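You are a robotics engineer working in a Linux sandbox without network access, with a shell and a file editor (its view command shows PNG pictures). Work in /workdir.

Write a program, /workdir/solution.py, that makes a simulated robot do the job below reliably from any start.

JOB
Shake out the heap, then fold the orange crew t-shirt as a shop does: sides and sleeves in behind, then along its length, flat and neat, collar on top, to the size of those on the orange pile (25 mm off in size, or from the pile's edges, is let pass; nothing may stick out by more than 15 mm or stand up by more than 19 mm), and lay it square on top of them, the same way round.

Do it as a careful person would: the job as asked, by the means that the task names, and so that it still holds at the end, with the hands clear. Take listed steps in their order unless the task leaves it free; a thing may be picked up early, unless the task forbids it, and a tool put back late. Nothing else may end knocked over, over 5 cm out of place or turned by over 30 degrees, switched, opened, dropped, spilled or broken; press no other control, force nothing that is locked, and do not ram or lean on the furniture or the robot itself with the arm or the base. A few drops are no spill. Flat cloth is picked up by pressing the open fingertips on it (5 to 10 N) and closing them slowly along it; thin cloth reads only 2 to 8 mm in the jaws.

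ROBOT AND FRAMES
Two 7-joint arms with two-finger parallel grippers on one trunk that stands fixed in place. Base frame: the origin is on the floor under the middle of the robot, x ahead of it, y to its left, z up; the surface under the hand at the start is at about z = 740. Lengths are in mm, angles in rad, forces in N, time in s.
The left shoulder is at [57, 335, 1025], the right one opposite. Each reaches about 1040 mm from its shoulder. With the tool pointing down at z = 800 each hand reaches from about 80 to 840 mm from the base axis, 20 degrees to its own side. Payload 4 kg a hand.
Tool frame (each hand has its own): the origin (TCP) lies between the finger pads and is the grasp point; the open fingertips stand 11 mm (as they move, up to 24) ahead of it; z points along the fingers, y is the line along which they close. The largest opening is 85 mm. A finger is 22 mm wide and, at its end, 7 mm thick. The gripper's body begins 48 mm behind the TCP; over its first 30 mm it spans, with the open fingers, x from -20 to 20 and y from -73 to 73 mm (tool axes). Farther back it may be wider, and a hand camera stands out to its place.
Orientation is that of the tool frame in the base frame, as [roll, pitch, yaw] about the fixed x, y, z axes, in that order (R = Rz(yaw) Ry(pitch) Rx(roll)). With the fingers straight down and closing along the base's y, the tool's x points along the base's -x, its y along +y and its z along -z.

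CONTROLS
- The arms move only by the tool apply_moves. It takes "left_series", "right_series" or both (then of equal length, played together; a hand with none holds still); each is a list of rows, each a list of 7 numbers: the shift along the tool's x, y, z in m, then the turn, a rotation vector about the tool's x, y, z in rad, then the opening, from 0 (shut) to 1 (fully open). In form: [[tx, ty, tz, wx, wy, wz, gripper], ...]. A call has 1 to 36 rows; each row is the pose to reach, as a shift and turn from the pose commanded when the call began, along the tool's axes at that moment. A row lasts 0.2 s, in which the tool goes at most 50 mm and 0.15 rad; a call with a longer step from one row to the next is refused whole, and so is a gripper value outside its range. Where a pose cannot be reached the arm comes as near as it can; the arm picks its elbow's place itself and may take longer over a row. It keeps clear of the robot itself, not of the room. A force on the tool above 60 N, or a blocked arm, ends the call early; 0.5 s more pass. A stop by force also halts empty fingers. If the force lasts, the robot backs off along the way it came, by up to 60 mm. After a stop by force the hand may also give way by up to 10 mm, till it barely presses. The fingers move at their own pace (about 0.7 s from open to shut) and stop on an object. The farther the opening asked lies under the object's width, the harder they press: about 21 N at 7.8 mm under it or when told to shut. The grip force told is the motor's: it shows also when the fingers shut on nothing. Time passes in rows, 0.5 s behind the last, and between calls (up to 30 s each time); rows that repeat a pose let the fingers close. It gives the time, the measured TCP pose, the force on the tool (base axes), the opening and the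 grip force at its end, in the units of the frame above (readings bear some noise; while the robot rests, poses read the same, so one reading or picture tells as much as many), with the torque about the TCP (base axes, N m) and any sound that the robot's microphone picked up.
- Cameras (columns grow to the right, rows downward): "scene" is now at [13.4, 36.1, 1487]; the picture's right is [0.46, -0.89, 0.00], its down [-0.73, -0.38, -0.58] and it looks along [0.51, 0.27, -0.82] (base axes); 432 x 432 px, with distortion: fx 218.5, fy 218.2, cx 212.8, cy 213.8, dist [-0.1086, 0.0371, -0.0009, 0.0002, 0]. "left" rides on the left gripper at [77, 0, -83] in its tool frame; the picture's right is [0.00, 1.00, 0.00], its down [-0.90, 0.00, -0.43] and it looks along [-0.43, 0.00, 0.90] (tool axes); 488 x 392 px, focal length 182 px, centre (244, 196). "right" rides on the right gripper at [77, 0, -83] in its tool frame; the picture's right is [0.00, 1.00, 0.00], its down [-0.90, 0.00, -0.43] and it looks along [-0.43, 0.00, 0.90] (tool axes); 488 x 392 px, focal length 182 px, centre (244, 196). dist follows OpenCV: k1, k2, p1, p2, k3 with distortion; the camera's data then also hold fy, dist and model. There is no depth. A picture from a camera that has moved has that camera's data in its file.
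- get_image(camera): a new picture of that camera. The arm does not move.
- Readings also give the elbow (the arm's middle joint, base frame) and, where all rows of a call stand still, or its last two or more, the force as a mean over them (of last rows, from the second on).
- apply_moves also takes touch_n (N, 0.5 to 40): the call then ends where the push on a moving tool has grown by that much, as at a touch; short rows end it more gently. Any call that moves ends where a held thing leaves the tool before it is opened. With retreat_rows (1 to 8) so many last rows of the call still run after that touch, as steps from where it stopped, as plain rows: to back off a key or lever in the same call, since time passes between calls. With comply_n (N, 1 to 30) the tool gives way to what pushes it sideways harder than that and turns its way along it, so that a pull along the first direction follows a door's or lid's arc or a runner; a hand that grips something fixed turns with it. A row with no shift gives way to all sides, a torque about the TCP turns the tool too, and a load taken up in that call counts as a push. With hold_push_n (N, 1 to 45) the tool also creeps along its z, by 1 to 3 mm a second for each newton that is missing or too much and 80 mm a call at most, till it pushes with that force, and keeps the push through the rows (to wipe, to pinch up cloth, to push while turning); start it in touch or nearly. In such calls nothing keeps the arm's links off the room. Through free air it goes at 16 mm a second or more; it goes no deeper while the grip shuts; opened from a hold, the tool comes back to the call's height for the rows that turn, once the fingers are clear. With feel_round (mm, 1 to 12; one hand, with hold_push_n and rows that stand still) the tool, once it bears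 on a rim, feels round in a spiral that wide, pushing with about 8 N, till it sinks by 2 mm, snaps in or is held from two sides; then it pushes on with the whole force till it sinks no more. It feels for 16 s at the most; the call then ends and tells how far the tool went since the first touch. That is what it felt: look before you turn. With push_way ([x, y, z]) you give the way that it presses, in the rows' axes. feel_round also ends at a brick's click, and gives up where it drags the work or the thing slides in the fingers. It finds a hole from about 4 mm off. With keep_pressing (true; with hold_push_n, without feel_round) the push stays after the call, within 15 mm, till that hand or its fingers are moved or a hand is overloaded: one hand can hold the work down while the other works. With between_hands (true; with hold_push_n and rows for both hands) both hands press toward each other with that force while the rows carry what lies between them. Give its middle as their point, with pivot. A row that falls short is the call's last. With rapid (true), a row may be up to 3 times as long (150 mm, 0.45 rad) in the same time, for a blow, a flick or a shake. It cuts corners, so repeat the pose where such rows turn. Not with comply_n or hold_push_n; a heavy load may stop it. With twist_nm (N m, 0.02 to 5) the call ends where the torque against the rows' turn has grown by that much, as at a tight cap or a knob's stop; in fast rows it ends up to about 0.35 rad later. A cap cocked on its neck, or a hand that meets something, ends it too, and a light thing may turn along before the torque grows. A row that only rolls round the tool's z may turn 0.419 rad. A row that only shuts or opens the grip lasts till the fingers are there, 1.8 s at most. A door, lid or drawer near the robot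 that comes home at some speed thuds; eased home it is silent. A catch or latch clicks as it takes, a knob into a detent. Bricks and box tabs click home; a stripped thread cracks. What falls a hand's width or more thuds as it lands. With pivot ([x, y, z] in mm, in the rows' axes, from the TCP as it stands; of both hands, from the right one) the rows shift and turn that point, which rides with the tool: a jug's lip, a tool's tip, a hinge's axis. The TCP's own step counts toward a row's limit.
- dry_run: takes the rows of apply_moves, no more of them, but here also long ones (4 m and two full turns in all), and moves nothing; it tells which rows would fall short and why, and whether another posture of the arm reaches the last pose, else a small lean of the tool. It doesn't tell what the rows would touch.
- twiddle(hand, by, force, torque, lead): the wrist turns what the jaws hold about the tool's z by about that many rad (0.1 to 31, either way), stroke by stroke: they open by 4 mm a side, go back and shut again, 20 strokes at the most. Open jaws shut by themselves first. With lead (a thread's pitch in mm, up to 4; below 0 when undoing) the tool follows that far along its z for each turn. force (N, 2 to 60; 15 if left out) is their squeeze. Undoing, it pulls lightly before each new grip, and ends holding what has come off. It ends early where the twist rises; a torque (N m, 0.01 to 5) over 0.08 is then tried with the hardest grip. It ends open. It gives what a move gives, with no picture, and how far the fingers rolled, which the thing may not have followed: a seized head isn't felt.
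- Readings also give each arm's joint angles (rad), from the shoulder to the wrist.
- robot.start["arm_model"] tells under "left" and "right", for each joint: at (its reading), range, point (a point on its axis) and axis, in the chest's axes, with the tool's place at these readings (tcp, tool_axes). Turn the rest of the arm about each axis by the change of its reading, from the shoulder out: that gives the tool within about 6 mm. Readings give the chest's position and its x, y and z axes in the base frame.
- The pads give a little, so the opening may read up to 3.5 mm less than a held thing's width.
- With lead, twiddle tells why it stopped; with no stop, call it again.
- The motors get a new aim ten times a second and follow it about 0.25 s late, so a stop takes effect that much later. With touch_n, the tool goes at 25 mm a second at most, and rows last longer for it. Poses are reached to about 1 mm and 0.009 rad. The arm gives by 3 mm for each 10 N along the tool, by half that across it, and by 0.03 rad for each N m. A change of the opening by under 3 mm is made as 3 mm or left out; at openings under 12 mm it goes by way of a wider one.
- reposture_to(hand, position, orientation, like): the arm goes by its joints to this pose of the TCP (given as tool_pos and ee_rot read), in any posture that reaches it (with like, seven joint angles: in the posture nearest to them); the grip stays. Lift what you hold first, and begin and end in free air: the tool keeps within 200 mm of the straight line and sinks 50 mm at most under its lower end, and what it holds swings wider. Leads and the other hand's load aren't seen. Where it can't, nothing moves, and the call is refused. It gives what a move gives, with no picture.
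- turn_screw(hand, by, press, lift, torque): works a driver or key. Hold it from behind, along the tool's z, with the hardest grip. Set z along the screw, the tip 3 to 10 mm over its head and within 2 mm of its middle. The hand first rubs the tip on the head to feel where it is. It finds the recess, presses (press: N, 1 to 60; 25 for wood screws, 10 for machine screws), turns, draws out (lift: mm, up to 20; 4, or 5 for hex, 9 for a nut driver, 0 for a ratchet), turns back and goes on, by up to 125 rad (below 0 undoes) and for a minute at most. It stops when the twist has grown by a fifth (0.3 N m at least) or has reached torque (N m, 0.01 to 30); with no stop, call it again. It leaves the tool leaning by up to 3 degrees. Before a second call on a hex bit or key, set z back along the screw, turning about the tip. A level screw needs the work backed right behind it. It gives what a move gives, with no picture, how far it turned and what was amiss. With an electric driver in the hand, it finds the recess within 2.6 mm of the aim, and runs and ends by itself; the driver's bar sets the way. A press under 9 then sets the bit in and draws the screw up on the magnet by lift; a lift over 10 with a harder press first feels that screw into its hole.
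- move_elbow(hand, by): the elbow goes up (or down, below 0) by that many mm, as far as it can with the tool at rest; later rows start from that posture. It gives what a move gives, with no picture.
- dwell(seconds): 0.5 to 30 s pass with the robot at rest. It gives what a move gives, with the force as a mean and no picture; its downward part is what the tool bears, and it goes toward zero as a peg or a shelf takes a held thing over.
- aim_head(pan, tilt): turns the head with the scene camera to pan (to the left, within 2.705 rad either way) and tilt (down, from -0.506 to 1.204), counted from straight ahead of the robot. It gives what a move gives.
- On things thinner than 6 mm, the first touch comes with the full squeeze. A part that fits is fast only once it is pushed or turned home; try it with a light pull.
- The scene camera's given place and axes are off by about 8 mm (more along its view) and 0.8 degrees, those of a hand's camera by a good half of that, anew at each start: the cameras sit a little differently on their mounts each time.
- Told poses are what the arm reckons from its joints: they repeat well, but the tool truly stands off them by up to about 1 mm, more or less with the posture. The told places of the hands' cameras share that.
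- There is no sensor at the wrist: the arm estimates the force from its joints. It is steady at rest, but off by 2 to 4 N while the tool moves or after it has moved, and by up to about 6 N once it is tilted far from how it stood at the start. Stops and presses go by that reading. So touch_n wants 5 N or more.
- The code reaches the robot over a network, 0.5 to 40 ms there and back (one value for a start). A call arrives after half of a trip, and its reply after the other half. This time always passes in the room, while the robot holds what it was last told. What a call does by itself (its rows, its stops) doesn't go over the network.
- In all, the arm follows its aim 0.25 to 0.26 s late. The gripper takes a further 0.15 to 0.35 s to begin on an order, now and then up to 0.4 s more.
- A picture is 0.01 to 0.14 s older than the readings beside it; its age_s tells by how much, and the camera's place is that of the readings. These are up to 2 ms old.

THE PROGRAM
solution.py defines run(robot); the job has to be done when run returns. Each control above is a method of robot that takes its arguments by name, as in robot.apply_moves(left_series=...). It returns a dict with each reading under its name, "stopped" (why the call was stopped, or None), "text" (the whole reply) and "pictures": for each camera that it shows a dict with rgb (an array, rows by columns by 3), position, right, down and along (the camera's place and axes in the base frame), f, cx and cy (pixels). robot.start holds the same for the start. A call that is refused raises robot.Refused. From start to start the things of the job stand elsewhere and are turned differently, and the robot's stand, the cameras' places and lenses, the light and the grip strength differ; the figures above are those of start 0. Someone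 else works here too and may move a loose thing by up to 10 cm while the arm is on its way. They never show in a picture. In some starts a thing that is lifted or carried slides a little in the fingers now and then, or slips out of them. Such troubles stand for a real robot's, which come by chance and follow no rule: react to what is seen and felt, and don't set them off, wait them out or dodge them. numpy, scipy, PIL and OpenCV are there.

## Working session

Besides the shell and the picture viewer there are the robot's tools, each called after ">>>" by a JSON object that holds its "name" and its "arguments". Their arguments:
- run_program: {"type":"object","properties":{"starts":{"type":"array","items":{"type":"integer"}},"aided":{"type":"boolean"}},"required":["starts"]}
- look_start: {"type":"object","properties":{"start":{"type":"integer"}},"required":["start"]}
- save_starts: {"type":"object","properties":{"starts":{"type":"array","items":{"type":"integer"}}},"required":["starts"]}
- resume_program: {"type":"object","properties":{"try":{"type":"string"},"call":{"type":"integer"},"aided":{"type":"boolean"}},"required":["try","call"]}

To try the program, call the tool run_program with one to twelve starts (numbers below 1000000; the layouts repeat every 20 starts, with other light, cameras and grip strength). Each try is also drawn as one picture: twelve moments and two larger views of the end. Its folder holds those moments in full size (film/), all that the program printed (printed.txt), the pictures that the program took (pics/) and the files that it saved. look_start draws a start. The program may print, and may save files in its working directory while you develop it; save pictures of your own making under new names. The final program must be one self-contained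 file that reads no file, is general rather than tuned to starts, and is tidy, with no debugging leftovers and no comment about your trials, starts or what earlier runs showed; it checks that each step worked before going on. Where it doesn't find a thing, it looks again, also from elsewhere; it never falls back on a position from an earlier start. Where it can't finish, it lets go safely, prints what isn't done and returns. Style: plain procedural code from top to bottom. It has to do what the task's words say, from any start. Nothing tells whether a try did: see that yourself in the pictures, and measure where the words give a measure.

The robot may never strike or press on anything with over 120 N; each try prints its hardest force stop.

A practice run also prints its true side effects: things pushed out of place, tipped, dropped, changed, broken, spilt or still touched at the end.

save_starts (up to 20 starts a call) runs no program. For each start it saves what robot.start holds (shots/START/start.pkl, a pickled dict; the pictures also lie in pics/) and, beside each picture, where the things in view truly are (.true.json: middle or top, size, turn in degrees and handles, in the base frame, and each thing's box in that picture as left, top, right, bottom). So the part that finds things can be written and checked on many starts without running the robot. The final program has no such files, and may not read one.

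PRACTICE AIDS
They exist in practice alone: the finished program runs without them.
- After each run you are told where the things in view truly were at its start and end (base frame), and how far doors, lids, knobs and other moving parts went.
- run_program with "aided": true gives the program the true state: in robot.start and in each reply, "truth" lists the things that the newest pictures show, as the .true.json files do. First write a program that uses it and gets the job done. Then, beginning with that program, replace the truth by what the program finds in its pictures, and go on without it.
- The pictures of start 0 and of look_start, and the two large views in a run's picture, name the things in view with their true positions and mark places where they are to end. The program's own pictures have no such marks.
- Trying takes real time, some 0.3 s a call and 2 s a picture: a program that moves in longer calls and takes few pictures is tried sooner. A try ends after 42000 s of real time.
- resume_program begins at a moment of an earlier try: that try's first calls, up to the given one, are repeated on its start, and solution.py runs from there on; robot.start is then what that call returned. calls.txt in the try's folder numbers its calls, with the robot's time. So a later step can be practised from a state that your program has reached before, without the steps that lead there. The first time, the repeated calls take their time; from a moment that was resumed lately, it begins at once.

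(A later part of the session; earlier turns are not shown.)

```bash
cd /workdir && cat src/c_vision.py src/d_fit.py
```

```text
# ---------------------------------------------------------------- pictures

CELL = 3.0
GRID = np.stack(np.meshgrid(np.arange(150, 1050, CELL), np.arange(-620, 840, CELL), indexing="ij"), -1)
ORANGE = 0.19


def snap(camera):
    """A picture, with how orange each pixel is and which pixels the hand's open fingers leave free."""
    reply = state["robot"].get_image(camera=camera)
    trace_truth(camera, reply)  # DEV
    picture = prepared(reply["pictures"][camera], camera)
    return {**picture, **state["head"]} if camera == "scene" else picture


def prepared(picture, camera):
    colour = cv2.GaussianBlur(picture["rgb"].astype(np.float32), (0, 0), 0.6)
    rows, columns = np.indices(colour.shape[:2])
    below, aside = rows - picture["cy"], np.abs(columns - picture["cx"])
    free = (below < 22 + 0.4 * np.maximum(aside - 115, 0)) | ((aside < 48) & (below < 105)) | (camera == "scene")
    return {**picture, "free": free.astype(np.float32), "shade": np.log(colour[..., 0] + 10),
            "orange": (colour[..., 0] - colour[..., 2]) / (colour.sum(-1) + 20)}


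def pixels(picture, points):
    """Columns and rows at which points appear; off the picture for those that do not."""
    ray = np.asarray(points, float) - picture["position"]
    depth = np.maximum(ray @ picture["along"], 1.0)
    x, y = ray @ picture["right"] / depth, ray @ picture["down"] / depth
    r2 = x * x + y * y
    k1, k2, p1, p2, k3 = picture["dist"] if picture.get("dist") is not None else np.zeros(5)
    gain = 1 + k1 * r2 + k2 * r2 ** 2 + k3 * r2 ** 3
    column = picture["cx"] + picture["f"] * (x * gain + 2 * p1 * x * y + p2 * (r2 + 2 * x * x))
    row = picture["cy"] + picture.get("fy", picture["f"]) * (y * gain + p1 * (r2 + 2 * y * y) + 2 * p2 * x * y)
    return [np.where((depth < 20) | (r2 > 3.5), -9, value).astype(np.float32) for value in (column, row)]


def orange_at(pictures, points):
    """How orange a grid of points looks in the first picture that shows each; zero where none does."""
    orange = np.zeros(points.shape[:2], np.float32)
    for picture in reversed(pictures):
        place = pixels(picture, points)
        shown = cv2.remap(picture["free"], *place, cv2.INTER_LINEAR) > 0.99
        orange = np.where(shown, cv2.remap(picture["orange"], *place, cv2.INTER_LINEAR), orange)
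    return orange


def patches(orange, places, smallest):
    """The orange patches of a grid: outline, area, middle and the places of the lettering on each."""
    cell = distance(places[0, 0], places[0, 1])
    level = max(ORANGE, 0.5 * np.median(orange[orange > ORANGE])) if np.any(orange > ORANGE) else ORANGE
    mask = cv2.morphologyEx((orange > level).astype(np.uint8), cv2.MORPH_OPEN, np.ones((3, 3), np.uint8))
    found = []
    for contour in cv2.findContours(mask, cv2.RETR_EXTERNAL, cv2.CHAIN_APPROX_NONE)[0]:
        filled = cv2.fillPoly(np.zeros_like(mask), [contour], 1)
        if filled.sum() * cell ** 2 > smallest:
            inner = cv2.erode(filled, np.ones((9, 9), np.uint8)) > 0
            pale = inner & (orange < 0.8 * np.median(orange[filled > 0]))
            found.append({"outline": places[contour[:, 0, 1], contour[:, 0, 0]], "area": filled.sum() * cell ** 2,
                          "middle": places[filled > 0].mean(0), "lettering": places[pale]})
    return found


def shirt_in(pictures, z=TABLE + 4):
    """The shirt as it lies on the table, told apart from the pile."""
    orange = orange_at(pictures, at_height(GRID, z))
    orange[np.all(np.abs(unplaced(state["pile"], GRID)) < state["pile"]["size"] / 2 + [35, 25], -1)] = 0
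    found = [patch for patch in patches(orange, GRID, 4000) if patch["outline"][:, 1].max() > state["pile"]["origin"][1] + 100]
    if not found:
        raise Setback("the shirt is not to be seen on the table")
    return max(found, key=lambda patch: patch["area"])


def hanging_in(picture, below, across):
    """The cloth that hangs in the upright plane through a point, as (offset along across, height)."""
    places = np.stack(np.meshgrid(np.arange(-520, 520, 4.0), np.arange(TABLE - 120, below[2] + 40, 4.0), indexing="ij"), -1)
    points = at_height(below, 0) + places[..., :1] * at_height(across, 0) + places[..., 1:] * UP
    orange = orange_at([picture], points)
    ray = points - picture["position"]
    for z in (TABLE, state["pile"]["top"]):
        behind = picture["position"][:2] + ray[..., :2] * (z - picture["position"][2]) / np.minimum(ray[..., 2:], -1)
        orange[np.all(np.abs(unplaced(state["pile"], behind)) < state["pile"]["size"] / 2 + 32, -1)] = 0
    found = [patch for patch in patches(orange, places, 9000) if patch["outline"][:, 1].max() > below[2] - 300]
    if not found:
        raise Setback("no cloth hangs from the hands")
    return max(found, key=lambda patch: patch["area"])


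def rectangle_of(outline):
    """The frame of an oblong patch: its middle, the bearing of its long side and its size."""
    corners = cv2.boxPoints(cv2.minAreaRect(outline.astype(np.float32))).astype(float)
    long_side = max(corners[1] - corners[0], corners[2] - corners[1], key=np.linalg.norm)
    frame = {"origin": corners.mean(0), "angle": wrapped(2 * angle_of(long_side)) / 2}
    for _ in range(3):
        local = unplaced(frame, outline)
        half = np.ptp(local, axis=0) / 2
        sides = [np.polyfit(*local[(np.abs(local[:, 0]) < 0.7 * half[0]) & (s * local[:, 1] > 0)].T, 1) for s in (-1, 1)]
        frame = {"origin": placed(frame, [(local[:, 0].min() + local[:, 0].max()) / 2, (sides[0][1] + sides[1][1]) / 2]),
                 "angle": frame["angle"] + (sides[0][0] + sides[1][0]) / 2}
    return {**frame, "size": np.array([2 * half[0], sides[1][1] - sides[0][1]])}


def tip_of(outline, direction, inset):
    """A place to pinch, just inside the outline's farthest point in a direction."""
    tip = outline[np.argmax(outline @ direction)]
    near = outline[np.linalg.norm(outline - tip, axis=1) < 50]
    return tip - inset * unit(unit(tip - near.mean(0)) + 0.5 * np.asarray(direction))


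def behind_arms(picture, points):
    """Which of these points an arm may hide from the head's camera."""
    links = []
    for hand in HANDS:
        pose = measured(hand)
        joints = [SHOULDER[hand], state["reply"][hand + "_elbow"],
                  *(pose["at"] + pose["axes"] @ point for point in ([0, 0, -HAND_LENGTH], [40, 0, -170], [25, 0, -70]))]
        links += [np.linspace(first, second, 14) for first, second in zip(joints, joints[1:])]
    arms, rays = np.vstack(links) - picture["position"], points - picture["position"]
    along = rays @ arms.T / np.linalg.norm(rays, axis=1, keepdims=True)
    return ((arms ** 2).sum(1) - along ** 2).min(1) < 66 ** 2


def edge_gaps(picture, points, normals, z, reach):
    """How far out along each normal the cloth's edge lies from each point; NaN where none shows."""
    steps = np.arange(-reach, reach + 1, 2.0)
    orange = orange_at([picture], at_height(points[:, None] + steps[:, None] * normals[:, None], z))
    level = 0.5 * np.median(orange[orange > ORANGE]) if np.any(orange > ORANGE) else ORANGE
    ends = (orange[:, :-1] > level) & (orange[:, 1:] <= level)
    last = ends.shape[1] - 1 - ends[:, ::-1].argmax(1)
    inside, outside = (orange[np.arange(len(points)), last + step] for step in (0, 1))
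    shown = ends.any(1) & ~behind_arms(picture, at_height(points + steps[last, None] * normals, z))
    return np.where(shown, steps[last] + 2 * (inside - level) / np.maximum(inside - outside, 1e-6), np.nan)


def line_near(places, values, spread):
    """Value and slope at zero of the line through the values near there; some are NaN and some are stray."""
    places, values = places[np.isfinite(values)], values[np.isfinite(values)]
    near = np.exp(-0.5 * (places / spread) ** 2)
    if near.sum() < 3:
        return np.zeros(2)
    rows = np.c_[np.ones(len(places)), places / spread]
    line = np.array([np.median(values[near > 0.5 * near.max()]), 0.0])
    for width in (20, 12, 8, 6):
        weighted = rows.T * near / (1 + ((values - rows @ line) / width) ** 2)
        line = np.linalg.solve(weighted @ rows + np.diag([0, 0.5]), weighted @ values)
    return line / [1, spread]


def adjust_head_camera(shirt):
    """Correct the head camera's place, so that it sees the shirt's outline where the hand's camera does."""
    picture = snap("scene")
    rim, normals = resample(shirt["outline"], 10)
    gaps = edge_gaps(picture, rim, normals, TABLE + 4, 36)
    rim, normals, gaps = (values[np.isfinite(gaps)] for values in (rim, normals, gaps))
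    rays = at_height(rim + gaps[:, None] * normals, TABLE + 4) - picture["position"]

    def misses(change):
        place, ways = picture["position"] + 8 * change[:3], rays @ rotation(0.012 * change[3:]).T
        hits = place + ways * (TABLE + 4 - place[2]) / ways[:, 2:]
        return ((hits[:, :2] - rim) * normals).sum(1)

    effects = np.stack([misses(step) - misses(np.zeros(6)) for step in np.eye(6)], 1)
    change = np.zeros(6)
    for width in (20, 12, 8, 6, 4, 4, 3, 3):
        weighted = effects.T / (1 + (misses(change) / width) ** 2) ** 2
        change -= np.linalg.solve(weighted @ effects + 30 * np.eye(6), weighted @ misses(change) + 30 * change)
    log("head", change, len(gaps), np.mean(np.abs(misses(change)) < 3))  # DEV
    state["head"] = {"position": picture["position"] + 8 * change[:3],
                     **{axis: rotation(0.012 * change[3:]) @ picture[axis] for axis in ("right", "down", "along")}}


def faint_line(picture, frame, start, along, across, reach, marks):
    """How far across from a start a faint line on the cloth lies; marks pairs offsets from it with their brightness."""
    offsets, lengths = np.arange(-reach - 10, reach + 11.0), np.linspace(0, 1, 45)
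    responses = []
    for slope in np.arange(-14, 15, 2):
        local = start + lengths[:, None, None] * (along + slope * np.array(across)) + offsets[:, None] * across
        shade = cv2.remap(picture["shade"], *pixels(picture, at_height(placed(frame, local), TABLE + 8)), cv2.INTER_LINEAR)
        response = sum(weight * np.roll(gaussian_filter1d(shade, 1.5, axis=1), -offset, axis=1) for offset, weight in marks)
        responses.append(np.sort(response, axis=0)[8:-8].mean(0)[10:-10])
    log("faint", np.max(responses) * 100, np.max(responses) / np.std(responses))  # DEV
    return np.max(responses, axis=0).argmax() - reach


def heights_at(pictures, places, levels):
    """The height of the cloth over a grid of places: the level at which two pictures, side by side, show the same grain.

    Where they match at no level, the lowest is given.
    """
    def blurred(image, width):
        return cv2.GaussianBlur(image, (0, 0), width)

    grains = [picture["shade"] - gaussian_filter1d(picture["shade"], 2, axis=1) for picture in pictures]
    grains = [grain / np.sqrt(blurred(grain ** 2, 2.5) + 2e-5) for grain in grains]
    likeness = []
    for z in levels:
        a, b = (cv2.remap(grain, *pixels(picture, at_height(places, z)), cv2.INTER_CUBIC) for grain, picture in zip(grains, pictures))
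        likeness.append(blurred(a * b, 5) / np.sqrt(blurred(a * a, 5) * blurred(b * b, 5) + 1e-9))
    best = np.where(np.max(likeness, axis=0) > 0.45, np.argmax(likeness, axis=0), 0).astype(np.uint8)
    return blurred(levels[cv2.medianBlur(best, 9)], 2)


# ---------------------------------------------------------------- the shirt's pattern

# Half the outline of the shirt lying flat, as (across from the middle, up from the hem).
HALF_PATTERN = np.array([(0, 656), (25, 657), (50, 662), (75, 673), (140, 641), (210, 616), (371, 515),
                         (298, 391), (250, 398), (243, 0), (0, 0)], float)
PATTERN = np.vstack([HALF_PATTERN[::-1], HALF_PATTERN[1:-1] * [-1, 1]])
HALF_WIDTH, LENGTH, LETTERING = 243.0, 673.0, 457.0


def resample(polygon, step, smooth=7.0):
    """Evenly spaced points round a closed polygon, and their outward normals."""
    closed = np.vstack([polygon, polygon[:1]]).astype(float)
    along = np.r_[0, np.cumsum(np.linalg.norm(np.diff(closed, axis=0), axis=1))]
    marks = np.linspace(0, along[-1], max(int(along[-1] / step), 8), endpoint=False)
    points = np.stack([np.interp(marks, along, closed[:, k]) for k in (0, 1)], 1)
    tangent = gaussian_filter1d(points, smooth / step, axis=0, order=1, mode="wrap")
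    normals = np.sign(cv2.contourArea(points.astype(np.float32), True)) * tangent[:, ::-1] * [1, -1]
    return points, normals / (np.linalg.norm(normals, axis=1, keepdims=True) + 1e-9)


EDGE, EDGE_NORMALS = resample(PATTERN, 10)
EDGE_WEIGHT = np.where(EDGE[:, 1] < 380, 0.55, np.where(np.abs(EDGE[:, 0]) < 90, 2.0, 1.2))


def settle(fit, rim, normals):
    """Slide and turn the pattern onto a rim, noting how well each point of its edge is met."""
    fit, tree = dict(fit), cKDTree(np.hstack([rim, 22 * normals]))
    for width in (24, 18, 14, 12, 10, 10, 10):
        points = placed(fit, EDGE)
        far, i = tree.query(np.hstack([points, 22 * turned(EDGE_NORMALS, fit["angle"])]))
        fit["met"] = np.exp(-0.5 * (far / width) ** 2)
        weight = fit["met"] + 1e-6
        middle = weight @ points / weight.sum()
        arm = points - middle
        rows = np.c_[normals[i], (arm[:, 0] * normals[i, 1] - arm[:, 1] * normals[i, 0]) / 200]
        gap = ((rim[i] - points) * normals[i]).sum(1)
        step = np.linalg.solve(rows.T @ (rows * weight[:, None]) + 0.3 * np.eye(3), rows.T @ (gap * weight))
        fit["origin"] = turned(fit["origin"] - middle, step[2] / 200) + middle + step[:2]
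        fit["angle"] += step[2] / 200
    return fit


def depth_in(polygon, points):
    """How far each point lies inside the polygon; below zero outside."""
    polygon = np.asarray(polygon, np.float32)
    return np.array([cv2.pointPolygonTest(polygon, (float(x), float(y)), True) for x, y in points])


def filling(outline, step):
    low = outline.min(0)
    mask = np.zeros(((outline.max(0) - low) / step).astype(int) + 2, np.uint8)
    cv2.fillPoly(mask, [np.round((outline - low) / step).astype(np.int32)[:, ::-1]], 1)
    return np.argwhere(mask) * step + low


def best_spot(shirt, frame, hand, direction, margin, reach=1005.0):
    """The place that the hand reaches, a margin inside the outline, that lies farthest in a direction of the frame."""
    places = filling(shirt["outline"], CELL)
    places = places[(cKDTree(shirt["outline"]).query(places)[0] > margin) & within_reach(hand, places, reach)]
    if not len(places):
        raise Setback("the shirt is out of reach")
    local = unplaced(frame, places)
    return local[np.argmax(local @ direction)]


def fit_pattern(shirt):
    """The pose of the pattern that explains most of the outline of a partly open shirt."""
    rim, normals = resample(shirt["outline"], 4)
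    guesses = []
    for angle in np.arange(0, 2 * np.pi, 0.07):
        i, j = np.nonzero(turned(EDGE_NORMALS, angle) @ normals[::2].T > 0.94)
        cells = np.round((rim[::2][j] - turned(EDGE - [0, LETTERING], angle)[i]) / 12).astype(int)
        low = cells.min(0)
        votes = np.zeros(cells.max(0) - low + 1, np.float32)
        np.add.at(votes, tuple((cells - low).T), EDGE_WEIGHT[i])
        votes = cv2.GaussianBlur(votes, (0, 0), 0.9)
        best = np.unravel_index(votes.argmax(), votes.shape)
        guesses.append((votes.max(), angle, (best + low) * 12.0 - turned([0, LETTERING], angle)))
    inner = filling(shirt["outline"], 15)
    fits = []
    for _, angle, origin in sorted(guesses, key=lambda guess: -guess[0])[:36]:
        fit = settle({"angle": angle, "origin": origin}, rim, normals)
        spill = np.mean(depth_in(PATTERN, unplaced(fit, inner)) < -15)
        in_band = np.all(np.abs(unplaced(fit, shirt["lettering"]) - [0, LETTERING]) < [110, 40], axis=1)
        fit["ink"] = in_band.sum() * CELL ** 2
        fit["score"] = 10 * fit["met"] @ EDGE_WEIGHT - 2500 * spill + min(fit["ink"] / 8, 150)
        fits.append(fit)
    return max(fits, key=lambda fit: fit["score"])


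def anchored(frame, shirt, direction, level):
    """The frame, tied to the part of the outline that lies beyond a level in one of its directions."""
    rim, normals = resample(unplaced(frame, shirt["outline"]), 8)
    part = rim @ direction > level
    return {**frame, "rim": rim[part], "normals": normals[part]}


def follow(frame, picture):
    """Where an anchored frame has slid to, as the head's camera sees it, and what share of its rim is in place."""
    rim, normals = placed(frame, frame["rim"]), turned(frame["normals"], frame["angle"])
    gaps, middle = edge_gaps(picture, rim, normals, TABLE + 5, 44), rim.mean(0)
    effects = np.c_[normals, (turned(rim - middle, np.pi / 2) * normals).sum(1) / 200]
    step = np.zeros(3)
    for width in (25, 16, 11, 8, 6, 6):
        weight = np.nan_to_num(1 / (1 + ((gaps - effects @ step) / width) ** 2) ** 2)
        step = np.linalg.solve(effects.T * weight @ effects + np.diag([1.5, 1.5, 25]), effects.T * weight @ np.nan_to_num(gaps))
    in_view = max(np.sum(~behind_arms(picture, at_height(rim, TABLE))), 20)
    log("follow", step, weight.sum(), in_view, len(rim))  # DEV
    return {**frame, "origin": turned(frame["origin"] - middle, step[2] / 200) + middle + step[:2],
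            "angle": frame["angle"] + step[2] / 200, "in place": weight.sum() / in_view}


def share_met(fit, across, up):
    """How well the shirt follows the pattern's edge within a range across and a range up."""
    part = (EDGE[:, 0] >= min(across)) & (EDGE[:, 0] <= max(across)) & (EDGE[:, 1] >= up[0]) & (EDGE[:, 1] <= up[1])
    return float(fit["met"][part].mean())


def edges_across(local, side, levels):
    """How far across the outline's left (side 1) or right (-1) edge lies at some levels up."""
    bands = [side * local[np.abs(local[:, 1] - level) < 8, 0] for level in levels]
    if sum(len(band) > 0 for band in bands) < 0.8 * len(bands):
        raise Setback("the shirt has lost its shape")
    return np.interp(levels, *np.transpose([(level, side * band.max()) for level, band in zip(levels, bands) if len(band)]))


def edge_line(local, side, up):
    """Slope and offset of that edge within a range up."""
    levels = np.linspace(*up, 12)
    return np.polyfit(levels, edges_across(local, side, levels), 1)


def edge_at(local, across, sense):
    """How far up (sense 1) or down (-1) the outline reaches at a place across."""
    near = local[np.abs(local[:, 0] - across) < 12, 1]
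    if not len(near):
        raise Setback("the shirt has lost its shape")
    return sense * np.max(sense * near)
```

```bash
cd /workdir && cat src/e_steps.py
```

```text
# ---------------------------------------------------------------- handling cloth

LAYER = 2.0
PARKED = {"left": (480, 660, 1150), "right": (420, -340, 1200)}


def camera_over(hand, spot, z, yaw=None, lean=0.42):
    """The pose, with open jaws, that puts the hand's camera at a height over a spot."""
    axes = pointing(azimuth(hand, spot) if yaw is None else yaw, lean)
    return {"at": at_height(spot, z) - axes @ CAMERA_ON_HAND, "axes": axes, "open": JAWS}


def go_and_look(poses):
    """Take empty hands to poses from which to look; where an arm is in its own way, it goes by its joints."""
    try:
        move(poses, {}, speed=650.0)
    except Setback:
        for hand in poses:
            repose(hand, poses[hand])


def picture_from_above(spot):
    """The right hand's picture of what lies at a spot; always taken alike, so that the camera's errors cancel."""
    go_and_look({"left": {**in_air("left", PARKED["left"]), "open": JAWS},
                 "right": camera_over("right", np.minimum(spot - [30, 0], [760, 150]), 1230, 0.0, 0.15)})
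    return snap("right")


def look():
    """Take the empty hands up, and find the shirt with their cameras."""
    poses = {"left": camera_over("left", (345, 380), 1400, 0.0, 0.41), "right": camera_over("right", (400, 60), 1300, 0.7)}
    poses = {hand: poses[hand] for hand in HANDS if not holds(hand)}
    go_and_look(poses)
    pictures = [snap(hand) for hand in poses]
    shirt = {**shirt_in(pictures), "picture": pictures[0]}
    if shirt["area"] > 165000 and not state["head"]:
        adjust_head_camera(shirt)
    for hand in poses:
        untwist(hand)
    return shirt


def pressing(hand, spot, level, axes, width, force):
    """The pose in which fingertips that have just been set down at a level press with about a force."""
    excess = state["reply"][hand + "_wrist_force"][2] - force
    return tips_on(spot, max(level + np.clip(excess / 3.3, -3.0, 10.0), TABLE + 1.0) - 1.0, axes, width)


def press_and_shut(spots, axes, width, layers, force):
    """Set the open fingertips on the cloth, close them along it and lift a little."""
    level = TABLE + LAYER * layers - 2.5
    above = {hand: {**tips_on(spots[hand], level + 70, axes[hand], width), "open": width} for hand in spots}
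    above.update({hand: in_air(hand, PARKED[hand]) for hand in HANDS if hand not in spots and not holds(hand)})
    move(above, {}, {**{hand: tips_on(spots[hand], level, axes[hand], width) for hand in spots}, "speed": 200.0}, speed=650.0)
    down = {hand: pressing(hand, spots[hand], level, axes[hand], width / 2, force)["at"] for hand in spots}
    move({hand: {"at": down[hand] - 3 * np.cross(axes[hand][:, 1], UP), "open": 0.6 * width} for hand in spots},
         {hand: {"at": down[hand], "open": 0.0} for hand in spots})
    move({"rows": 3}, shifted(spots, 25 * UP))


def pinch(spots, axes, inward, width, layers=2, force=8.0, tilt=0.0, thickness=(1.0, JAWS)):
    """Pinch the cloth at a spot for each hand, till it has a thickness in the jaws.

    With too little a hand tries again harder and farther in, with too much more lightly.
    With a tilt, the outer finger stands lower than the inner one, and scoops up the edge.
    """
    closing = {hand: axes[hand][:, 1] * np.sign(axes[hand][:2, 1] @ (inward - spots[hand])) for hand in spots}
    axes = {hand: rotation(tilt * np.cross(closing[hand], UP)) @ axes[hand] for hand in spots}
    wanting, effort = list(spots), 0
    for attempt in (1, 2, 3):
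        again = {hand: spots[hand] + 8 * max(effort, 0) * unit(inward - spots[hand]) for hand in wanting}
        log("pinch", again, width, effort)  # DEV
        press_and_shut(again, axes, min(width * 1.22 ** max(effort, 0), JAWS), layers, force + 2 * effort)
        got = {hand: state["reply"][hand + "_gripper_width"] for hand in spots}
        wanting = [hand for hand in spots if not thickness[0] < got[hand] < thickness[1]]
        if not wanting or attempt == 3:
            break
        if any(holds(hand) for hand in wanting):
            spread_out(wanting, TABLE + LAYER * layers, width, 40)
        effort += 1 if got[wanting[0]] <= thickness[0] else -1
    if not all(holds(hand) for hand in spots):
        let_go(list(spots))
        raise Setback("the fingers closed on nothing")


def let_go(hands, away=(0.0, 0.0), width=40.0):
    """Open the jaws where they are, and take them up clear of the cloth."""
    move({hand: {"open": width} for hand in hands}, shifted(hands, at_height(away, 4)), shifted(hands, at_height(away, 100)), speed=300.0)


def spread_out(hands, level, width=52.0, rise=100):
    """Let go by opening the fingertips while they press, which draws the pinched cloth flat again."""
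    spots = {hand: fingertips(hand)[:2] for hand in hands}
    move({hand: tips_on(spots[hand], level, state[hand]["axes"]) for hand in hands}, speed=150.0)
    down = {hand: pressing(hand, spots[hand], level, state[hand]["axes"], width / 2, 6.0) for hand in hands}
    move(down, {hand: {"open": width} for hand in hands}, {hand: {"at": down[hand]["at"] + rise * UP} for hand in hands}, speed=300.0)


def shake(hands, times):
    carry(hands, *[shifted(hands, -110 * UP), shifted(hands, 0 * UP)] * times, {"rows": 2}, speed=600.0)


def abreast(middle, z, span, bearing):
    """Both hands in the air, span apart, across a bearing."""
    poses = {hand: in_air(hand, at_height(middle + SIDE[hand] * span / 2 * heading(bearing + np.pi / 2), z + 20), bearing + state["yaws"][hand])
             for hand in HANDS}
    return {hand: {**pose, "at": pose["at"] - 20 * UP - tips_ahead(5) * pose["axes"][:, 2]} for hand, pose in poses.items()}


def fingertips(hand):
    return state[hand]["at"] + tips_ahead(5) * state[hand]["axes"][:, 2]


def hands_apart():
    return distance(fingertips("left"), fingertips("right"))


# ---------------------------------------------------------------- shaking out

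HANGING_HEIGHT = 1545.0
# For each hand: where it lets the shirt hang, the way it then draws it, and where the other hand waits.
DRAWING = {"left": ((590, 100), 1.6, (480, -260)), "right": ((450, 255), -0.42, (520, 640))}


def take_lowest_point(hand):
    """Hang and shake the shirt from one hand, trail it onto the table, and pinch its end with the other.

    Gives the length of cloth between the hands.
    """
    other = OTHER[hand]
    spot, bearing, aside = DRAWING[hand]
    spot, way = np.array(spot, float), heading(bearing)
    legs = [shifted([hand], 80 * UP), {hand: in_air(hand, at_height(spot, 1150)), other: in_air(other, at_height(aside, 1080))}]
    if holds(other):
        legs += [{other: {"open": JAWS}}]
    carry([hand], *legs, {hand: in_air(hand, at_height(spot, HANGING_HEIGHT))}, speed=600.0)
    for arm in HANDS:
        untwist(arm)
    shake([hand], 2)
    picture = snap("scene")
    across = heading(angle_of(spot - picture["position"][:2]) + np.pi / 2)
    length = np.clip(HANGING_HEIGHT - hanging_in(picture, state[hand]["at"], across)["outline"][:, 1].min(), 380, 740)
    log("hang", hand, length)  # DEV
    for again in (False, True):
        trail = [{hand: in_air(hand, at_height(spot + gone * way, TABLE + length - sunk))} for gone, sunk in ((50, 5), (200, 80), (420, 175))]
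        trail[-1][other] = camera_over(other, spot + 185 * way - 110 * heading(azimuth(other, spot)), 1140)
        back = [{other: in_air(other, at_height(aside, 1080))}, {hand: in_air(hand, at_height(spot, TABLE + length + 150)), "rows": 7}]
        carry([hand], *back * again, *trail, {}, speed=400.0)
        tip = tip_of(shirt_in([snap(other)])["outline"], -way, 18)
        trailing = distance(tip, fingertips(hand)[:2])
        length = fingertips(hand)[2] - TABLE + 0.65 * trailing
        log("trail", trailing, length)  # DEV
        if trailing > 130:
            break
        length -= 70
    if not within_reach(other, tip) or trailing < 100:
        raise Setback("the end of the shirt is out of reach")
    axes = table_axes(other, tip, bearing)
    if other == "left":  # turned about, so that its wrist has room to turn with the shirt later
        move({other: {"axes": pointing(1.2)}}, speed=650.0)
        axes = table_axes(other, tip, bearing - 0.25) @ rotation(np.pi * UP)
    state["yaws"][other] = np.pi / 2 if other == "left" else 0.0
    pinch({other: tip}, {other: axes}, tip + 100 * way, 50.0)
    return length


def raise_between(slack, taut):
    """Lift the shirt between both hands, stretch it from a slack span till it pulls, and shake it.

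    Gives the span, and how far the shirt hangs down.
    """
    middle, z = np.array([540.0, 340.0]), 1430.0
    carry(HANDS, shifted(HANDS, 70 * UP), abreast(middle, 1130, min(slack, hands_apart() + 100), 0.0),
          abreast(middle, z, slack, 0.0), {}, speed=550.0)
    pulled = send(waypoints([abreast(middle, z, taut, 0.0)], 50.0), touch_n=6.0)
    span = hands_apart() - 14 * bool(pulled)
    log("span", slack, taut, span)  # DEV
    wide, low = abreast(middle, z, span, 0.0), abreast(middle, z - 110, span, 0.0)
    carry(HANDS, wide, low, wide, low, wide, {"rows": 2}, speed=600.0)
    return span, z - hanging_in(snap("scene"), at_height(middle, z), np.array([0.0, 1.0]))["outline"][:, 1].min()


def lay_down(span, depth):
    """Lower the hanging shirt till it touches and draw it out flat, turning so that its collar comes near.

    The left hand lets go; the right one holds on, just above the pile's height.
    """
    anchor, reach = np.array([376.0, 595.0]), min(depth, 430)
    course = [(-50, depth + 35, -0.2), (-35, depth - 10, -0.24), (55, depth - 40, -0.43),
              (0.5 * reach, 0.55 * depth, -0.66), (reach - 110, 125, -0.68), (reach, 62, -0.68)]
    legs = [abreast(anchor + gone * heading(bearing) - 138 * heading(bearing + np.pi / 2), TABLE + height, span, bearing)
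            for gone, height, bearing in course]
    corner = legs[-1]["left"]["at"][:2] + tips_ahead(5) * legs[-1]["left"]["axes"][:2, 2]
    legs[-1]["left"] = tips_on(corner, TABLE + 25, table_axes("left", corner, state["yaws"]["left"] - 0.68))
    carry(HANDS, {**legs[0], "rows": 7}, {"rows": 2})
    peek("lay")  # DEV
    carry(HANDS, *legs[1:-1], {**legs[-1], "speed": 250.0}, speed=350.0)
    spread_out(["left"], TABLE + 5)


def lay_from_far_ends(hand):
    """From a hold at any point, find far ends of the shirt by hanging it, and lay it out between two of them."""
    for _ in range(3):
        length = take_lowest_point(hand)
        hand = OTHER[hand]
        if length > 610:
            break
    span, depth = raise_between(min(length - 60, 650), min(length + 110, 720))
    log("depth", depth)  # DEV
    lay_down(span, np.clip(depth, 300, 620))


def take_with(hand, spot, inward):
    other = OTHER[hand]
    move({other: in_air(other, PARKED[other]), hand: in_air(hand, at_height(spot, 1000))}, speed=650.0)
    pinch({hand: spot}, {hand: table_axes(hand, spot, angle_of(spot - inward))}, inward, 50.0, layers=3)
    state["yaws"][hand] = 0.0


def take_anywhere(shirt, bearing=None):
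    """Pinch the outline where it lies toward a bearing, or else where it sticks out farthest."""
    rim = np.array([point for point in shirt["outline"] if any(within_reach(hand, point) for hand in HANDS)])
    if not len(rim):
        raise Setback("the shirt is out of reach")
    rays = rim - shirt["middle"]
    lengths = np.linalg.norm(rays, axis=1)
    best = np.argmax(lengths if bearing is None else rays @ heading(bearing) / lengths)
    spot = tip_of(rim[np.linalg.norm(rim - rim[best], axis=1) < 60], unit(rays[best]), 20)
    take_with("right" if distance(spot, SHOULDER["right"][:2]) < 880 else "left", spot, shirt["middle"])


def lies_on_diagonal(shirt, fit):
    """Whether the shirt lies flat and face down, but for one corner of the hem that is folded over its back."""
    if fit["score"] < 850 or fit["ink"] > 300 or abs(wrapped(fit["angle"] - np.pi / 2 - 0.08)) > 0.25 or not holds("right"):
        return False
    crease = edge_line(unplaced(fit, shirt["outline"]), -1, (120, 380))
    log("crease", crease, np.polyval(crease, 247), unplaced(fit, fingertips("right")[:2]))  # DEV
    return abs(np.polyval(crease, 247)) < 45 and abs(crease[0] + 1.0) < 0.27


def shake_out():
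    """Open the shirt out until it lies on its diagonal; gives it and the pattern's place."""
    while True:
        held = [hand for hand in HANDS if holds(hand)]
        if held:
            lay_from_far_ends(held[0])
        shirt = look()
        fit = fit_pattern(shirt)
        log_fit(fit, shirt)  # DEV
        if lies_on_diagonal(shirt, fit) or held and MOCK:
            return shirt, fit
        check_time()
        if not holds("right"):
            state["tries"] += 1
            take_anywhere(shirt, None if shirt["area"] < 100000 else np.pi + 0.9 * (-1) ** state["tries"])
```

```bash
cd /workdir && cat src/f_fold.py
```

```text
# ---------------------------------------------------------------- folding

SIDE_LEVELS = np.linspace(20, 615, 44)  # the levels above the hem at which the sides' creases are checked


def arch(first, target, start, end, height, rise=400.0):
    """Poses along an arch on which a flap hangs without pulling, turning from one orientation to another."""
    (tilt, yaw), (last_tilt, last_yaw) = tilt_and_yaw(start), tilt_and_yaw(end)
    return [tips_on(first + share * (target - first), TABLE + height + min(0.42 * distance(target, first) * np.sin(np.pi * share), rise),
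                    rotation(tilt + share * (last_tilt - tilt)) @ pointing(yaw + share * wrapped(last_yaw - yaw)))
            for share in np.linspace(0.125, 1, 8)]


def swing_over(arches):
    """Carry what the hands hold along an arch for each, slowing down at the end."""
    legs = [dict(zip(arches, poses)) for poses in zip(*arches.values())]
    carry(list(arches), *legs[:-1], {**legs[-1], "speed": 200.0}, {}, speed=450.0)


def waist_of(gaps):
    """How far the middle of a crease lies inside the line between its ends, as it does when it is drawn taut."""
    seen = np.isfinite(gaps)
    places = np.linspace(-1, 1, len(gaps))[seen]
    rows, curve = np.c_[np.ones(len(places)), places, places ** 2 - 1], np.zeros(3)
    for width in (40, 15, 8, 5):
        weighted = rows.T / (1 + ((gaps[seen] - rows @ curve) / width) ** 2)
        curve = np.linalg.solve(weighted @ rows + np.diag([0.01, 0.01, 0.3]), weighted @ gaps[seen])
    return curve[2]


def fold_over(anchor, crease, outward, grips, slack, ending, layers, rise=400.0):
    """Carry what the hands hold over a crease's places in an anchored frame, till the cloth folds there, and let go.

    grips are the places where the held cloth would lie flat, slack is what the bend takes up on the way
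    of each hand, and ending gives the last orientation of a hand that has to turn with the cloth.
    """
    start, out = {hand: state[hand]["axes"] for hand in HANDS}, turned(outward, anchor["angle"])
    ends = placed(follow(anchor, snap("scene")), crease[[0, len(crease) // 2, -1]])
    along = unit(ends[0] - ends[-1])
    targets = {hand: mirrored(grips[hand], line) + slack[hand] * out for hand, line in zip(HANDS, (ends[:2], ends[1:]))}
    way_back, first = {hand: [] for hand in HANDS}, 0
    for _ in range(4):
        arches = {hand: arch(grips[hand], targets[hand], start[hand], ending.get(hand, table_axes(hand, targets[hand], None, 0.55)),
                             LAYER * layers + 12, rise) for hand in HANDS}
        swing_over({hand: way_back[hand] + arches[hand][first:] for hand in HANDS})
        picture = snap("scene")
        frame = follow(anchor, picture)
        places = placed(frame, crease)
        gaps = edge_gaps(picture, places, np.tile(out, (len(places), 1)), TABLE + 1.6 * layers, 70)
        short = {hand: line_near((places - targets[hand]) @ along, gaps, 140)[0] for hand in HANDS}
        waist = waist_of(gaps) if outward[0] else 0.0
        log("short", short, waist, gaps[::3])  # DEV
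        overdrawn = min(short.values()) < -11 or waist > 10
        if max(short.values()) < 8 and not overdrawn:
            break
        for hand in HANDS:
            targets[hand] = targets[hand] - np.clip(1.9 * short[hand], -80, 80) * out
        targets["right"] += min(2.5 * waist, 50) * (waist > 7) * along
        first = 3 if overdrawn else 6
        way_back = {hand: arches[hand][-2:first - 2:-1] for hand in HANDS}
    move(shifted(HANDS, -7 * UP), speed=150.0)
    let_go(HANDS, -38 * out, 24.0)
    return frame


def held_places():
    return {hand: fingertips(hand)[:2] for hand in HANDS}


def open_flap(shirt, fit):
    """Turn the folded corner of the hem out, so that the shirt lies open; the left hand keeps it.

    The corner is found by the hem's stitching and the shadow of the side's edge.
    """
    stitch = 208 + faint_line(shirt["picture"], fit, np.array([208, 430]), np.array([0, -150]), [1, 0], 33, [(-7, 0.5), (0, -1), (7, 0.5)])
    edge = 480 + faint_line(shirt["picture"], fit, np.array([180, 480]), np.array([-110, 0]), [0, 1], 48, [(-4, 1), (3, -1)])
    log("flap", stitch, edge)  # DEV
    spot, target = placed(fit, [stitch - 3, edge - 17]), placed(fit, [-168, 30])
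    pinch({"left": spot}, {"left": table_axes("left", spot, 1.5)}, placed(fit, [0, 247]), 25.0, layers=5.1, force=2.0, thickness=(1.8, 4.0))
    swing_over({"left": arch(spot, target, state["left"]["axes"], table_axes("left", target), 42)})
    anchor = anchored(fit, shirt, [1, 0.55], 262)
    if follow(anchor, snap("scene"))["in place"] < 0.35 and not MOCK:
        raise Setback("the shirt did not open flat")
    return anchor


def strip_width(up):
    """How wide the shirt is folded: a little narrower toward the hem, which is to lie hidden."""
    return state["pile"]["size"][1] + np.interp(up, [0, 320, 620], [VARIANT["taper"], -16, -16])


def fold_right_side(frame):
    """Fold the side whose sleeve and corner the hands hold onto the back.

    The farther out the right hand stands, the lower down on the sleeve's end it holds.
    """
    across, up = unplaced(frame, held_places()["right"])
    sleeve = [across, min(up - 12, max(565 + 2.6 * (across + 245), 475))]
    log("sleeve", across, up, sleeve)  # DEV
    return fold_over(frame, np.c_[-strip_width(SIDE_LEVELS) / 2, SIDE_LEVELS], [-1, 0], {"left": placed(frame, [-212, 20]), "right": placed(frame, sleeve)},
                     {"left": 34, "right": 50}, {"right": pointing(-0.5, 0.55, 1.25)}, 5)


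def fold_left_side(shirt, fit):
    """Fold the other side onto the back, so that the strip is as wide as the pile."""
    local = unplaced(fit, shirt["outline"])
    middles = edges_across(local, -1, SIDE_LEVELS) + strip_width(SIDE_LEVELS) / 2
    middle = np.percentile(middles[SIDE_LEVELS > 320], 25)
    crease = np.c_[middle + strip_width(SIDE_LEVELS) / 2, SIDE_LEVELS]
    points = {"right": best_spot(shirt, fit, "right", [1, 0.5], 16), "left": best_spot(shirt, fit, "left", [1, -1], 16)}
    log("side", points, middles[::3], middle)  # DEV
    if points["left"][0] - crease[0, 0] < 40 or points["right"][0] - crease[-1, 0] < 90:
        raise Setback("a side does not lie out for folding")
    spots = {hand: placed(fit, points[hand]) for hand in HANDS}
    pinch(spots, {hand: table_axes(hand, spots[hand], None, lean) for hand, lean in zip(HANDS, (0.58, 0.86))}, placed(fit, [0, 300]), 38.0)
    return fold_over(anchored(fit, shirt, [-1, 0], -60), crease, [1, 0], held_places(), {"left": 10, "right": 54},
                     {"right": pointing(-0.5, 0.35, 1.1)}, 6)


def strip_in(shirt, fit):
    """The pattern's frame, set on the middle of the upper part of the folded shirt, and the outline in it."""
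    local = unplaced(fit, shirt["outline"])
    low, high = local[:, 1].min(), local[:, 1].max()
    sides = [edges_across(local, side, np.linspace(max(low + 30, high - 330), high - 65, 12)) for side in (-1, 1)]
    log("strip", [edges_across(local, side, np.linspace(low + 40, high - 65, 7)) for side in (-1, 1)], low, high)  # DEV
    frame = {"origin": placed(fit, [np.median(np.mean(sides, axis=0)), 0]), "angle": fit["angle"]}
    return frame, unplaced(frame, shirt["outline"])


def fold_length(shirt, fit):
    """Fold the hem up over the back, so that the packet is as long as those on the pile."""
    frame, local = strip_in(shirt, fit)
    level, bearing = local[:, 1].max() - state["pile"]["size"][0] + 16, frame["angle"] - np.pi / 2
    points = {}
    for hand in HANDS:
        up = edge_at(local, 80 * SIDE[hand], -1) + 19
        points[hand] = np.array([np.polyval(edge_line(local, SIDE[hand], (up + 15, up + 90)), up) - 30 * SIDE[hand], up])
    spots = {hand: placed(frame, points[hand]) for hand in HANDS}
    pinch(spots, {hand: table_axes(hand, spots[hand]) for hand in HANDS}, placed(frame, [0, 130]), 76.0, layers=3, force=9.0, tilt=0.1)
    aside = turned([(points["left"][0] + points["right"][0]) / 2, 0], frame["angle"])
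    ending = {hand: pointing(bearing - SIDE[hand] * 2.3, 0.45, bearing - SIDE[hand] * 2.1) for hand in HANDS}
    return fold_over(anchored(frame, shirt, [0, 1], level + 90), np.linspace([110, level], [-110, level], 30), [0, -1],
                     {hand: spot - aside for hand, spot in held_places().items()}, {"left": 58, "right": 54}, ending, 12, VARIANT["rise"])


def at_fold(hand, bearing, pitch=0.0):
    """A hand that leans in from the packet's side, closes across its fold, and is pitched toward a bearing."""
    return rotation(at_height(pitch * heading(bearing - np.pi / 2), 0)) @ pointing(bearing - SIDE[hand] * 1.52, VARIANT["lean"])


def holding(grip, middle, z, bearing, slope=0.0):
    """Both hands at the packet's fold, to either side of a point; the packet runs down from it, sloping toward a bearing."""
    toward_collar = at_height(np.sin(slope) * heading(bearing), -np.cos(slope))
    offset = at_height(grip["half"] * heading(bearing + np.pi / 2), 0) + grip["stagger"] * toward_collar
    choices = []
    for pitch in np.arange(0, 1.55, 0.04):
        axes = {hand: at_fold(hand, bearing, pitch) for hand in HANDS}
        poses = {hand: {"at": at_height(middle, z) + SIDE[hand] * offset - tips_ahead(5) * axes[hand][:, 2], "axes": axes[hand]} for hand in HANDS}
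        strain = sum(max(abs(wrist_span(hand, *poses[hand].values()) - 510) - 180, 0) for hand in HANDS)
        choices.append((strain + 20 * abs(pitch - 0.47 * slope), poses))
    return min(choices, key=lambda choice: choice[0])[1]


def lift_onto_pile(frame):
    """Lift the packet by its fold, and lay it on the pile with its front up and its collar away."""
    find_pile(state["pile"]["origin"])
    packet, pile = shirt_in([picture_from_above(placed(frame, [0, 490]))], TABLE + 16), state["pile"]
    frame, local = strip_in(packet, frame)
    sides = [edges_across(local, side, local[:, 1].min() + np.array([30, 40])).mean() for side in (-1, 1)]
    across = {hand: np.mean(sides) + SIDE[hand] * (pile["size"][1] / 2 - 6 - VARIANT["inset"]) for hand in HANDS}
    crease = {hand: edge_at(local, across[hand], -1) for hand in HANDS}
    length = local[:, 1].max() - (crease["left"] + crease["right"]) / 2
    log("packet", sides, crease, length)  # DEV
    spots = {hand: placed(frame, [across[hand], crease[hand] + 18]) for hand in HANDS}
    start, bearing = (spots["left"] + spots["right"]) / 2, frame["angle"] - np.pi / 2
    pinch(spots, {hand: at_fold(hand, bearing) for hand in HANDS}, packet["middle"], 64.0, layers=3, tilt=0.16, thickness=(5.0, JAWS))
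    grip = {"half": (across["left"] - across["right"]) / 2, "stagger": (crease["left"] - crease["right"]) / 2}
    clear, way = pile["top"] + length + 25, -(length - 15) * heading(bearing)
    rising = [holding(grip, start + 0.7 * (1 - np.cos(phase)) * way, TABLE + 25 + (length - 15) * np.sin(phase), bearing, phase - 1.57)
              for phase in (0.4, 0.8, 1.2, 1.57)]
    far, near = length / 2 + 18, -length / 2 + 23
    course = [(far, length + 25, 0.0), (far, length - 10, 0.0), (far - 40, length - 40, 0.1), (far - 120, length - 115, 0.4),
              (near + 120, 135, 0.9), (near + 40, 60, 1.3), (near, 22, 1.5)]
    legs = [holding(grip, placed(pile, [along, 0]), pile["top"] + height, pile["angle"], slope) for along, height, slope in course]
    carry(HANDS, *rising, holding(grip, start + 0.5 * way, clear, bearing), legs[0], {"rows": 2}, speed=350.0)
    peek("over pile")  # DEV
    carry(HANDS, *legs[1:], {}, speed=250.0)
    let_go(HANDS, -48 * heading(pile["angle"]), 30.0)
    move({"left": in_air("left", (450, 250, 1100))}, speed=650.0)


def bumps_on_pile():
    """The places where the laid shirt stands up from its usual level, and by how much; the highest first."""
    pile = state["pile"]
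    pictures = [picture_from_above(pile["origin"] + [0, aside]) for aside in (60, -60)]
    places = placed(pile, np.stack(np.meshgrid(np.arange(-165, 150, 1.5), np.arange(-118, 119, 1.5), indexing="ij"), -1))
    heights = heights_at(pictures, places, pile["top"] + np.arange(-10, 70, 2.0))
    log("heights", np.percentile(heights, [5, 50, 95, 100]))  # DEV
    heights, bumps = heights - np.median(heights), []
    for _ in range(4):
        top = np.unravel_index(heights.argmax(), heights.shape)
        bumps.append((places[top], heights[top]))
        heights[np.linalg.norm(places - places[top], axis=-1) < 42] = 0
    log("bumps", [[*unplaced(pile, place), height] for place, height in bumps])  # DEV
    return bumps


def pat_flat():
    """Press down whatever stands up from the laid shirt; gives the height of the highest bump that is left."""
    for again in (True, False):
        bumps = bumps_on_pile()
        if not again or bumps[0][1] < 10:
            return bumps[0][1]
        legs = []
        for place in [place for place, height in bumps if height > 8]:
            high, low = ({"right": {**tips_on(place, state["pile"]["top"] + z, table_axes("right", place), 22), "open": 22.0}} for z in (62, 12))
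            legs += [high, {**low, "speed": 130.0}, {}, high]
        move(legs[0], {}, speed=650.0)
        move(*legs[1:], speed=400.0)


def overhang():
    """How far the cloth reaches beyond the pile's near, right, far and left edge."""
    pile = state["pile"]
    found = patches(orange_at([picture_from_above(pile["origin"])], at_height(GRID, pile["top"] + 6)), GRID, 40000)
    local = unplaced(pile, min(found, key=lambda patch: distance(patch["middle"], pile["origin"]))["outline"])
    return np.r_[-local.min(0), local.max(0)] - np.tile(pile["size"] / 2, 2)
```

```bash
cd /workdir && cat src/g_run.py src/z_dev.py; cat build.sh
```

```text
# ---------------------------------------------------------------- the job

def check_time():
    if state["reply"]["clock"] > TIME_LIMIT:
        raise TimeoutError


def find_pile(spot):
    """Look for the pile near a spot, till it is seen from straight above."""
    for _ in range(4):
        found = patches(orange_at([picture_from_above(spot)], at_height(GRID, TABLE + 32)), GRID, 40000)
        if not found:
            spot = spot + [-90, 0]
            continue
        pile = rectangle_of(min(found, key=lambda patch: patch["middle"][1])["outline"])
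        spot, last = pile["origin"], spot
        if distance(spot, last) < 25:
            break
    state["pile"] = {**pile, "top": TABLE + 39}
    log("pile", state["pile"])  # DEV


def free_hands(keep_one=False):
    """Set down what the hands hold, and open them. A single hand that holds the shirt up may keep it."""
    if keep_one and holds("right"):
        return let_go(["left"])
    held = [hand for hand in HANDS if holds(hand) and state[hand]["at"][2] > TABLE + 120]
    try:
        if len(held) == 2:
            span = min(hands_apart(), 500)
            move(abreast(np.array([450.0, 330.0]), 1100, span, 0.0), abreast(np.array([700.0, 330.0]), TABLE + 110, span, 0.0))
        elif held:
            hand, other = held[0], OTHER[held[0]]
            move(shifted([other], 60 * UP), {other: in_air(other, at_height(DRAWING[hand][2], 1080)), hand: in_air(hand, [480, 280, 1300])},
                 {hand: in_air(hand, [620, 280, TABLE + 130])})
    except Setback:
        pass
    let_go(HANDS)


def begin(robot):
    state.update(robot=robot, reply=robot.start, tries=0, head={}, yaws={"left": 0.0, "right": 0.0})
    for hand in HANDS:
        state[hand] = {**measured(hand), "open": JAWS}
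    unwound = {hand: azimuth(hand, state[hand]["at"]) - SIDE[hand] * robot.start[hand + "_joint angles"][6] / 2 for hand in HANDS}
    move({hand: {"at": state[hand]["at"] + 60 * UP, "axes": pointing(unwound[hand])} for hand in HANDS},
         {"left": camera_over("left", (560, 480), 1250), "right": camera_over("right", (590, -250), 1230, 0.0, 0.15)}, speed=650.0)
    note(robot.aim_head(pan=0.3, tilt=0.6))
    find_pile(np.array([620.0, -250.0]))


def fold_and_lay(frame):
    frame = fold_right_side(frame)
    state["folding"] = True  # DEV
    shirt = look()
    fit = settle(frame, *resample(shirt["outline"], 4))
    log_fit(fit, shirt)  # DEV
    frame = fold_left_side(shirt, fit)
    lift_onto_pile(fold_length(look(), frame))
    state["all"] = True  # DEV
    bump, beyond = pat_flat(), overhang()
    log("END", bump, beyond)  # DEV
    finale()  # DEV


def run(robot):
    begin(robot)
    setbacks = 0
    while True:
        try:
            if setbacks:
                check_time()
                free_hands(keep_one=setbacks % 3 > 0)
            fold_and_lay(open_flap(*shake_out()))
            return
        except Setback as setback:
            log("SETBACK", setback)  # DEV
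            setbacks += 1
            if setbacks > 12 or state.get('folding'):
                return
        except TimeoutError:
            print("out of time")
            return


import os, re, time
START = int(re.findall(r"\d+", os.getcwd())[-1])
TIME_LIMIT = float(os.environ.get("TL", 50))
MOCK = "/local/" in os.getcwd()
K = int(os.environ.get("VAR", START)) % 12
VARIANT = dict(inset=(42, 56, 70)[K % 3], lean=(0.35, 0.5, 0.65)[K % 3], rise=(400, 28)[K // 3 % 2], taper=(-30, -55)[K // 6])
T0 = time.time()
LOG = open("log.txt", "w", buffering=1)


def brief(x):
    if isinstance(x, dict):
        return "{" + " ".join("%s=%s" % (k, brief(v)) for k, v in x.items()) + "}"
    if isinstance(x, (np.ndarray, list, tuple)):
        return "[" + ",".join(brief(v) for v in x) + "]"
    return ("%.0f" if abs(x) > 8 else "%.2f") % x if isinstance(x, (float, np.floating)) else str(x)


def log(*a):
    print("%.1f" % state["reply"]["clock"], *[brief(x) for x in a], file=LOG)


def trace(rows, r):
    import inspect
    who = [f.function for f in inspect.stack()[2:8] if f.function not in ("move", "play", "carry", "go_and_look", "<module>")][:2]
    log("  .", "<".join(who), len(next(iter(rows.values()))), *["| %s %s F%s w%.1f lag%.0f q%s" % (h[0], brief(r[h + "_tool_pos"]), np.round(r[h + "_wrist_force"]).astype(int).tolist(), r[h + "_gripper_width"], lag(h, rows[h][-1]), np.round(r[h + "_joint angles"], 1).tolist()) for h in rows], r["stopped"] or "", "t%d" % (time.time() - T0))
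    state.setdefault("tape", []).append({h: [(p["at"].tolist(), p["axes"].tolist(), p["open"]) for p in v] for h, v in rows.items()})
    if "/local/" in os.getcwd():
        import json
        json.dump(state["tape"], open("tape.json", "w"))


def trace_truth(camera, r):
    if camera == "scene":
        import json
        state.setdefault("arms", []).append({k: np.asarray(v).tolist() for k, v in state["reply"].items() if k.endswith(("_elbow", "_tool_pos", "_ee_rot"))})
        json.dump(state["arms"], open("arms.json", "w"))
    t = r.get("truth") or []
    t = t["things"] if isinstance(t, dict) else t
    log("  pic", camera, *[{k: v for k, v in th.items() if k not in ("name", "box")} for th in t if camera != "right" or state.get("all") if th["name"].startswith("orange") or state.get("all")])


def log_fit(fit, shirt):
    log("FIT", dict(score=fit["score"], origin=fit["origin"], angle=wrapped(fit["angle"]), ink=fit["ink"], face=fit.get("face"), area=shirt["area"] / 1000, neck=share_met(fit, (-85, 85), (600, 700)),
                    sh=[share_met(fit, (s * 85, s * 200), (600, 700)) for s in (-1, 1)], sl=[share_met(fit, (s * 200, s * 400), (380, 700)) for s in (-1, 1)],
                    side=[share_met(fit, (s * 235, s * 260), (30, 370)) for s in (-1, 1)], hem=[share_met(fit, (s * 150, s * 250), (0, 100)) for s in (-1, 1)]))


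def peek(tag, both=False):
    log(tag)
    snap("scene")


def profile(tag):
    log(tag)
    state["all"] = tag == "end"
    snap("scene")


def finale():
    pile = state["pile"]
    move({"left": camera_over("left", pile["origin"] + [-60, 400], 1000, -1.3, 0.75)}, {}, speed=650.0)
    snap("left")


def from_flat(robot):
    begin(robot)
    fit = {"origin": np.array([930.0, 250.0]), "angle": np.pi / 2 + 0.07, "score": 0, "ink": 0}
    shirt = look()
    fit = settle(fit, *resample(shirt["outline"], 4))
    spots = {"left": placed(fit, [-222, 20]), "right": placed(fit, [-330, 520])}
    pinch(spots, {"left": table_axes("left", spots["left"]), "right": table_axes("right", spots["right"], -0.68)}, placed(fit, [0, 300]), 40.0)
    fold_and_lay(anchored(fit, shirt, [1, 0.55], 262))
#!/bin/bash
cd /workdir; cat src/[a-g]_*.py src/z_dev.py > solution.py
```

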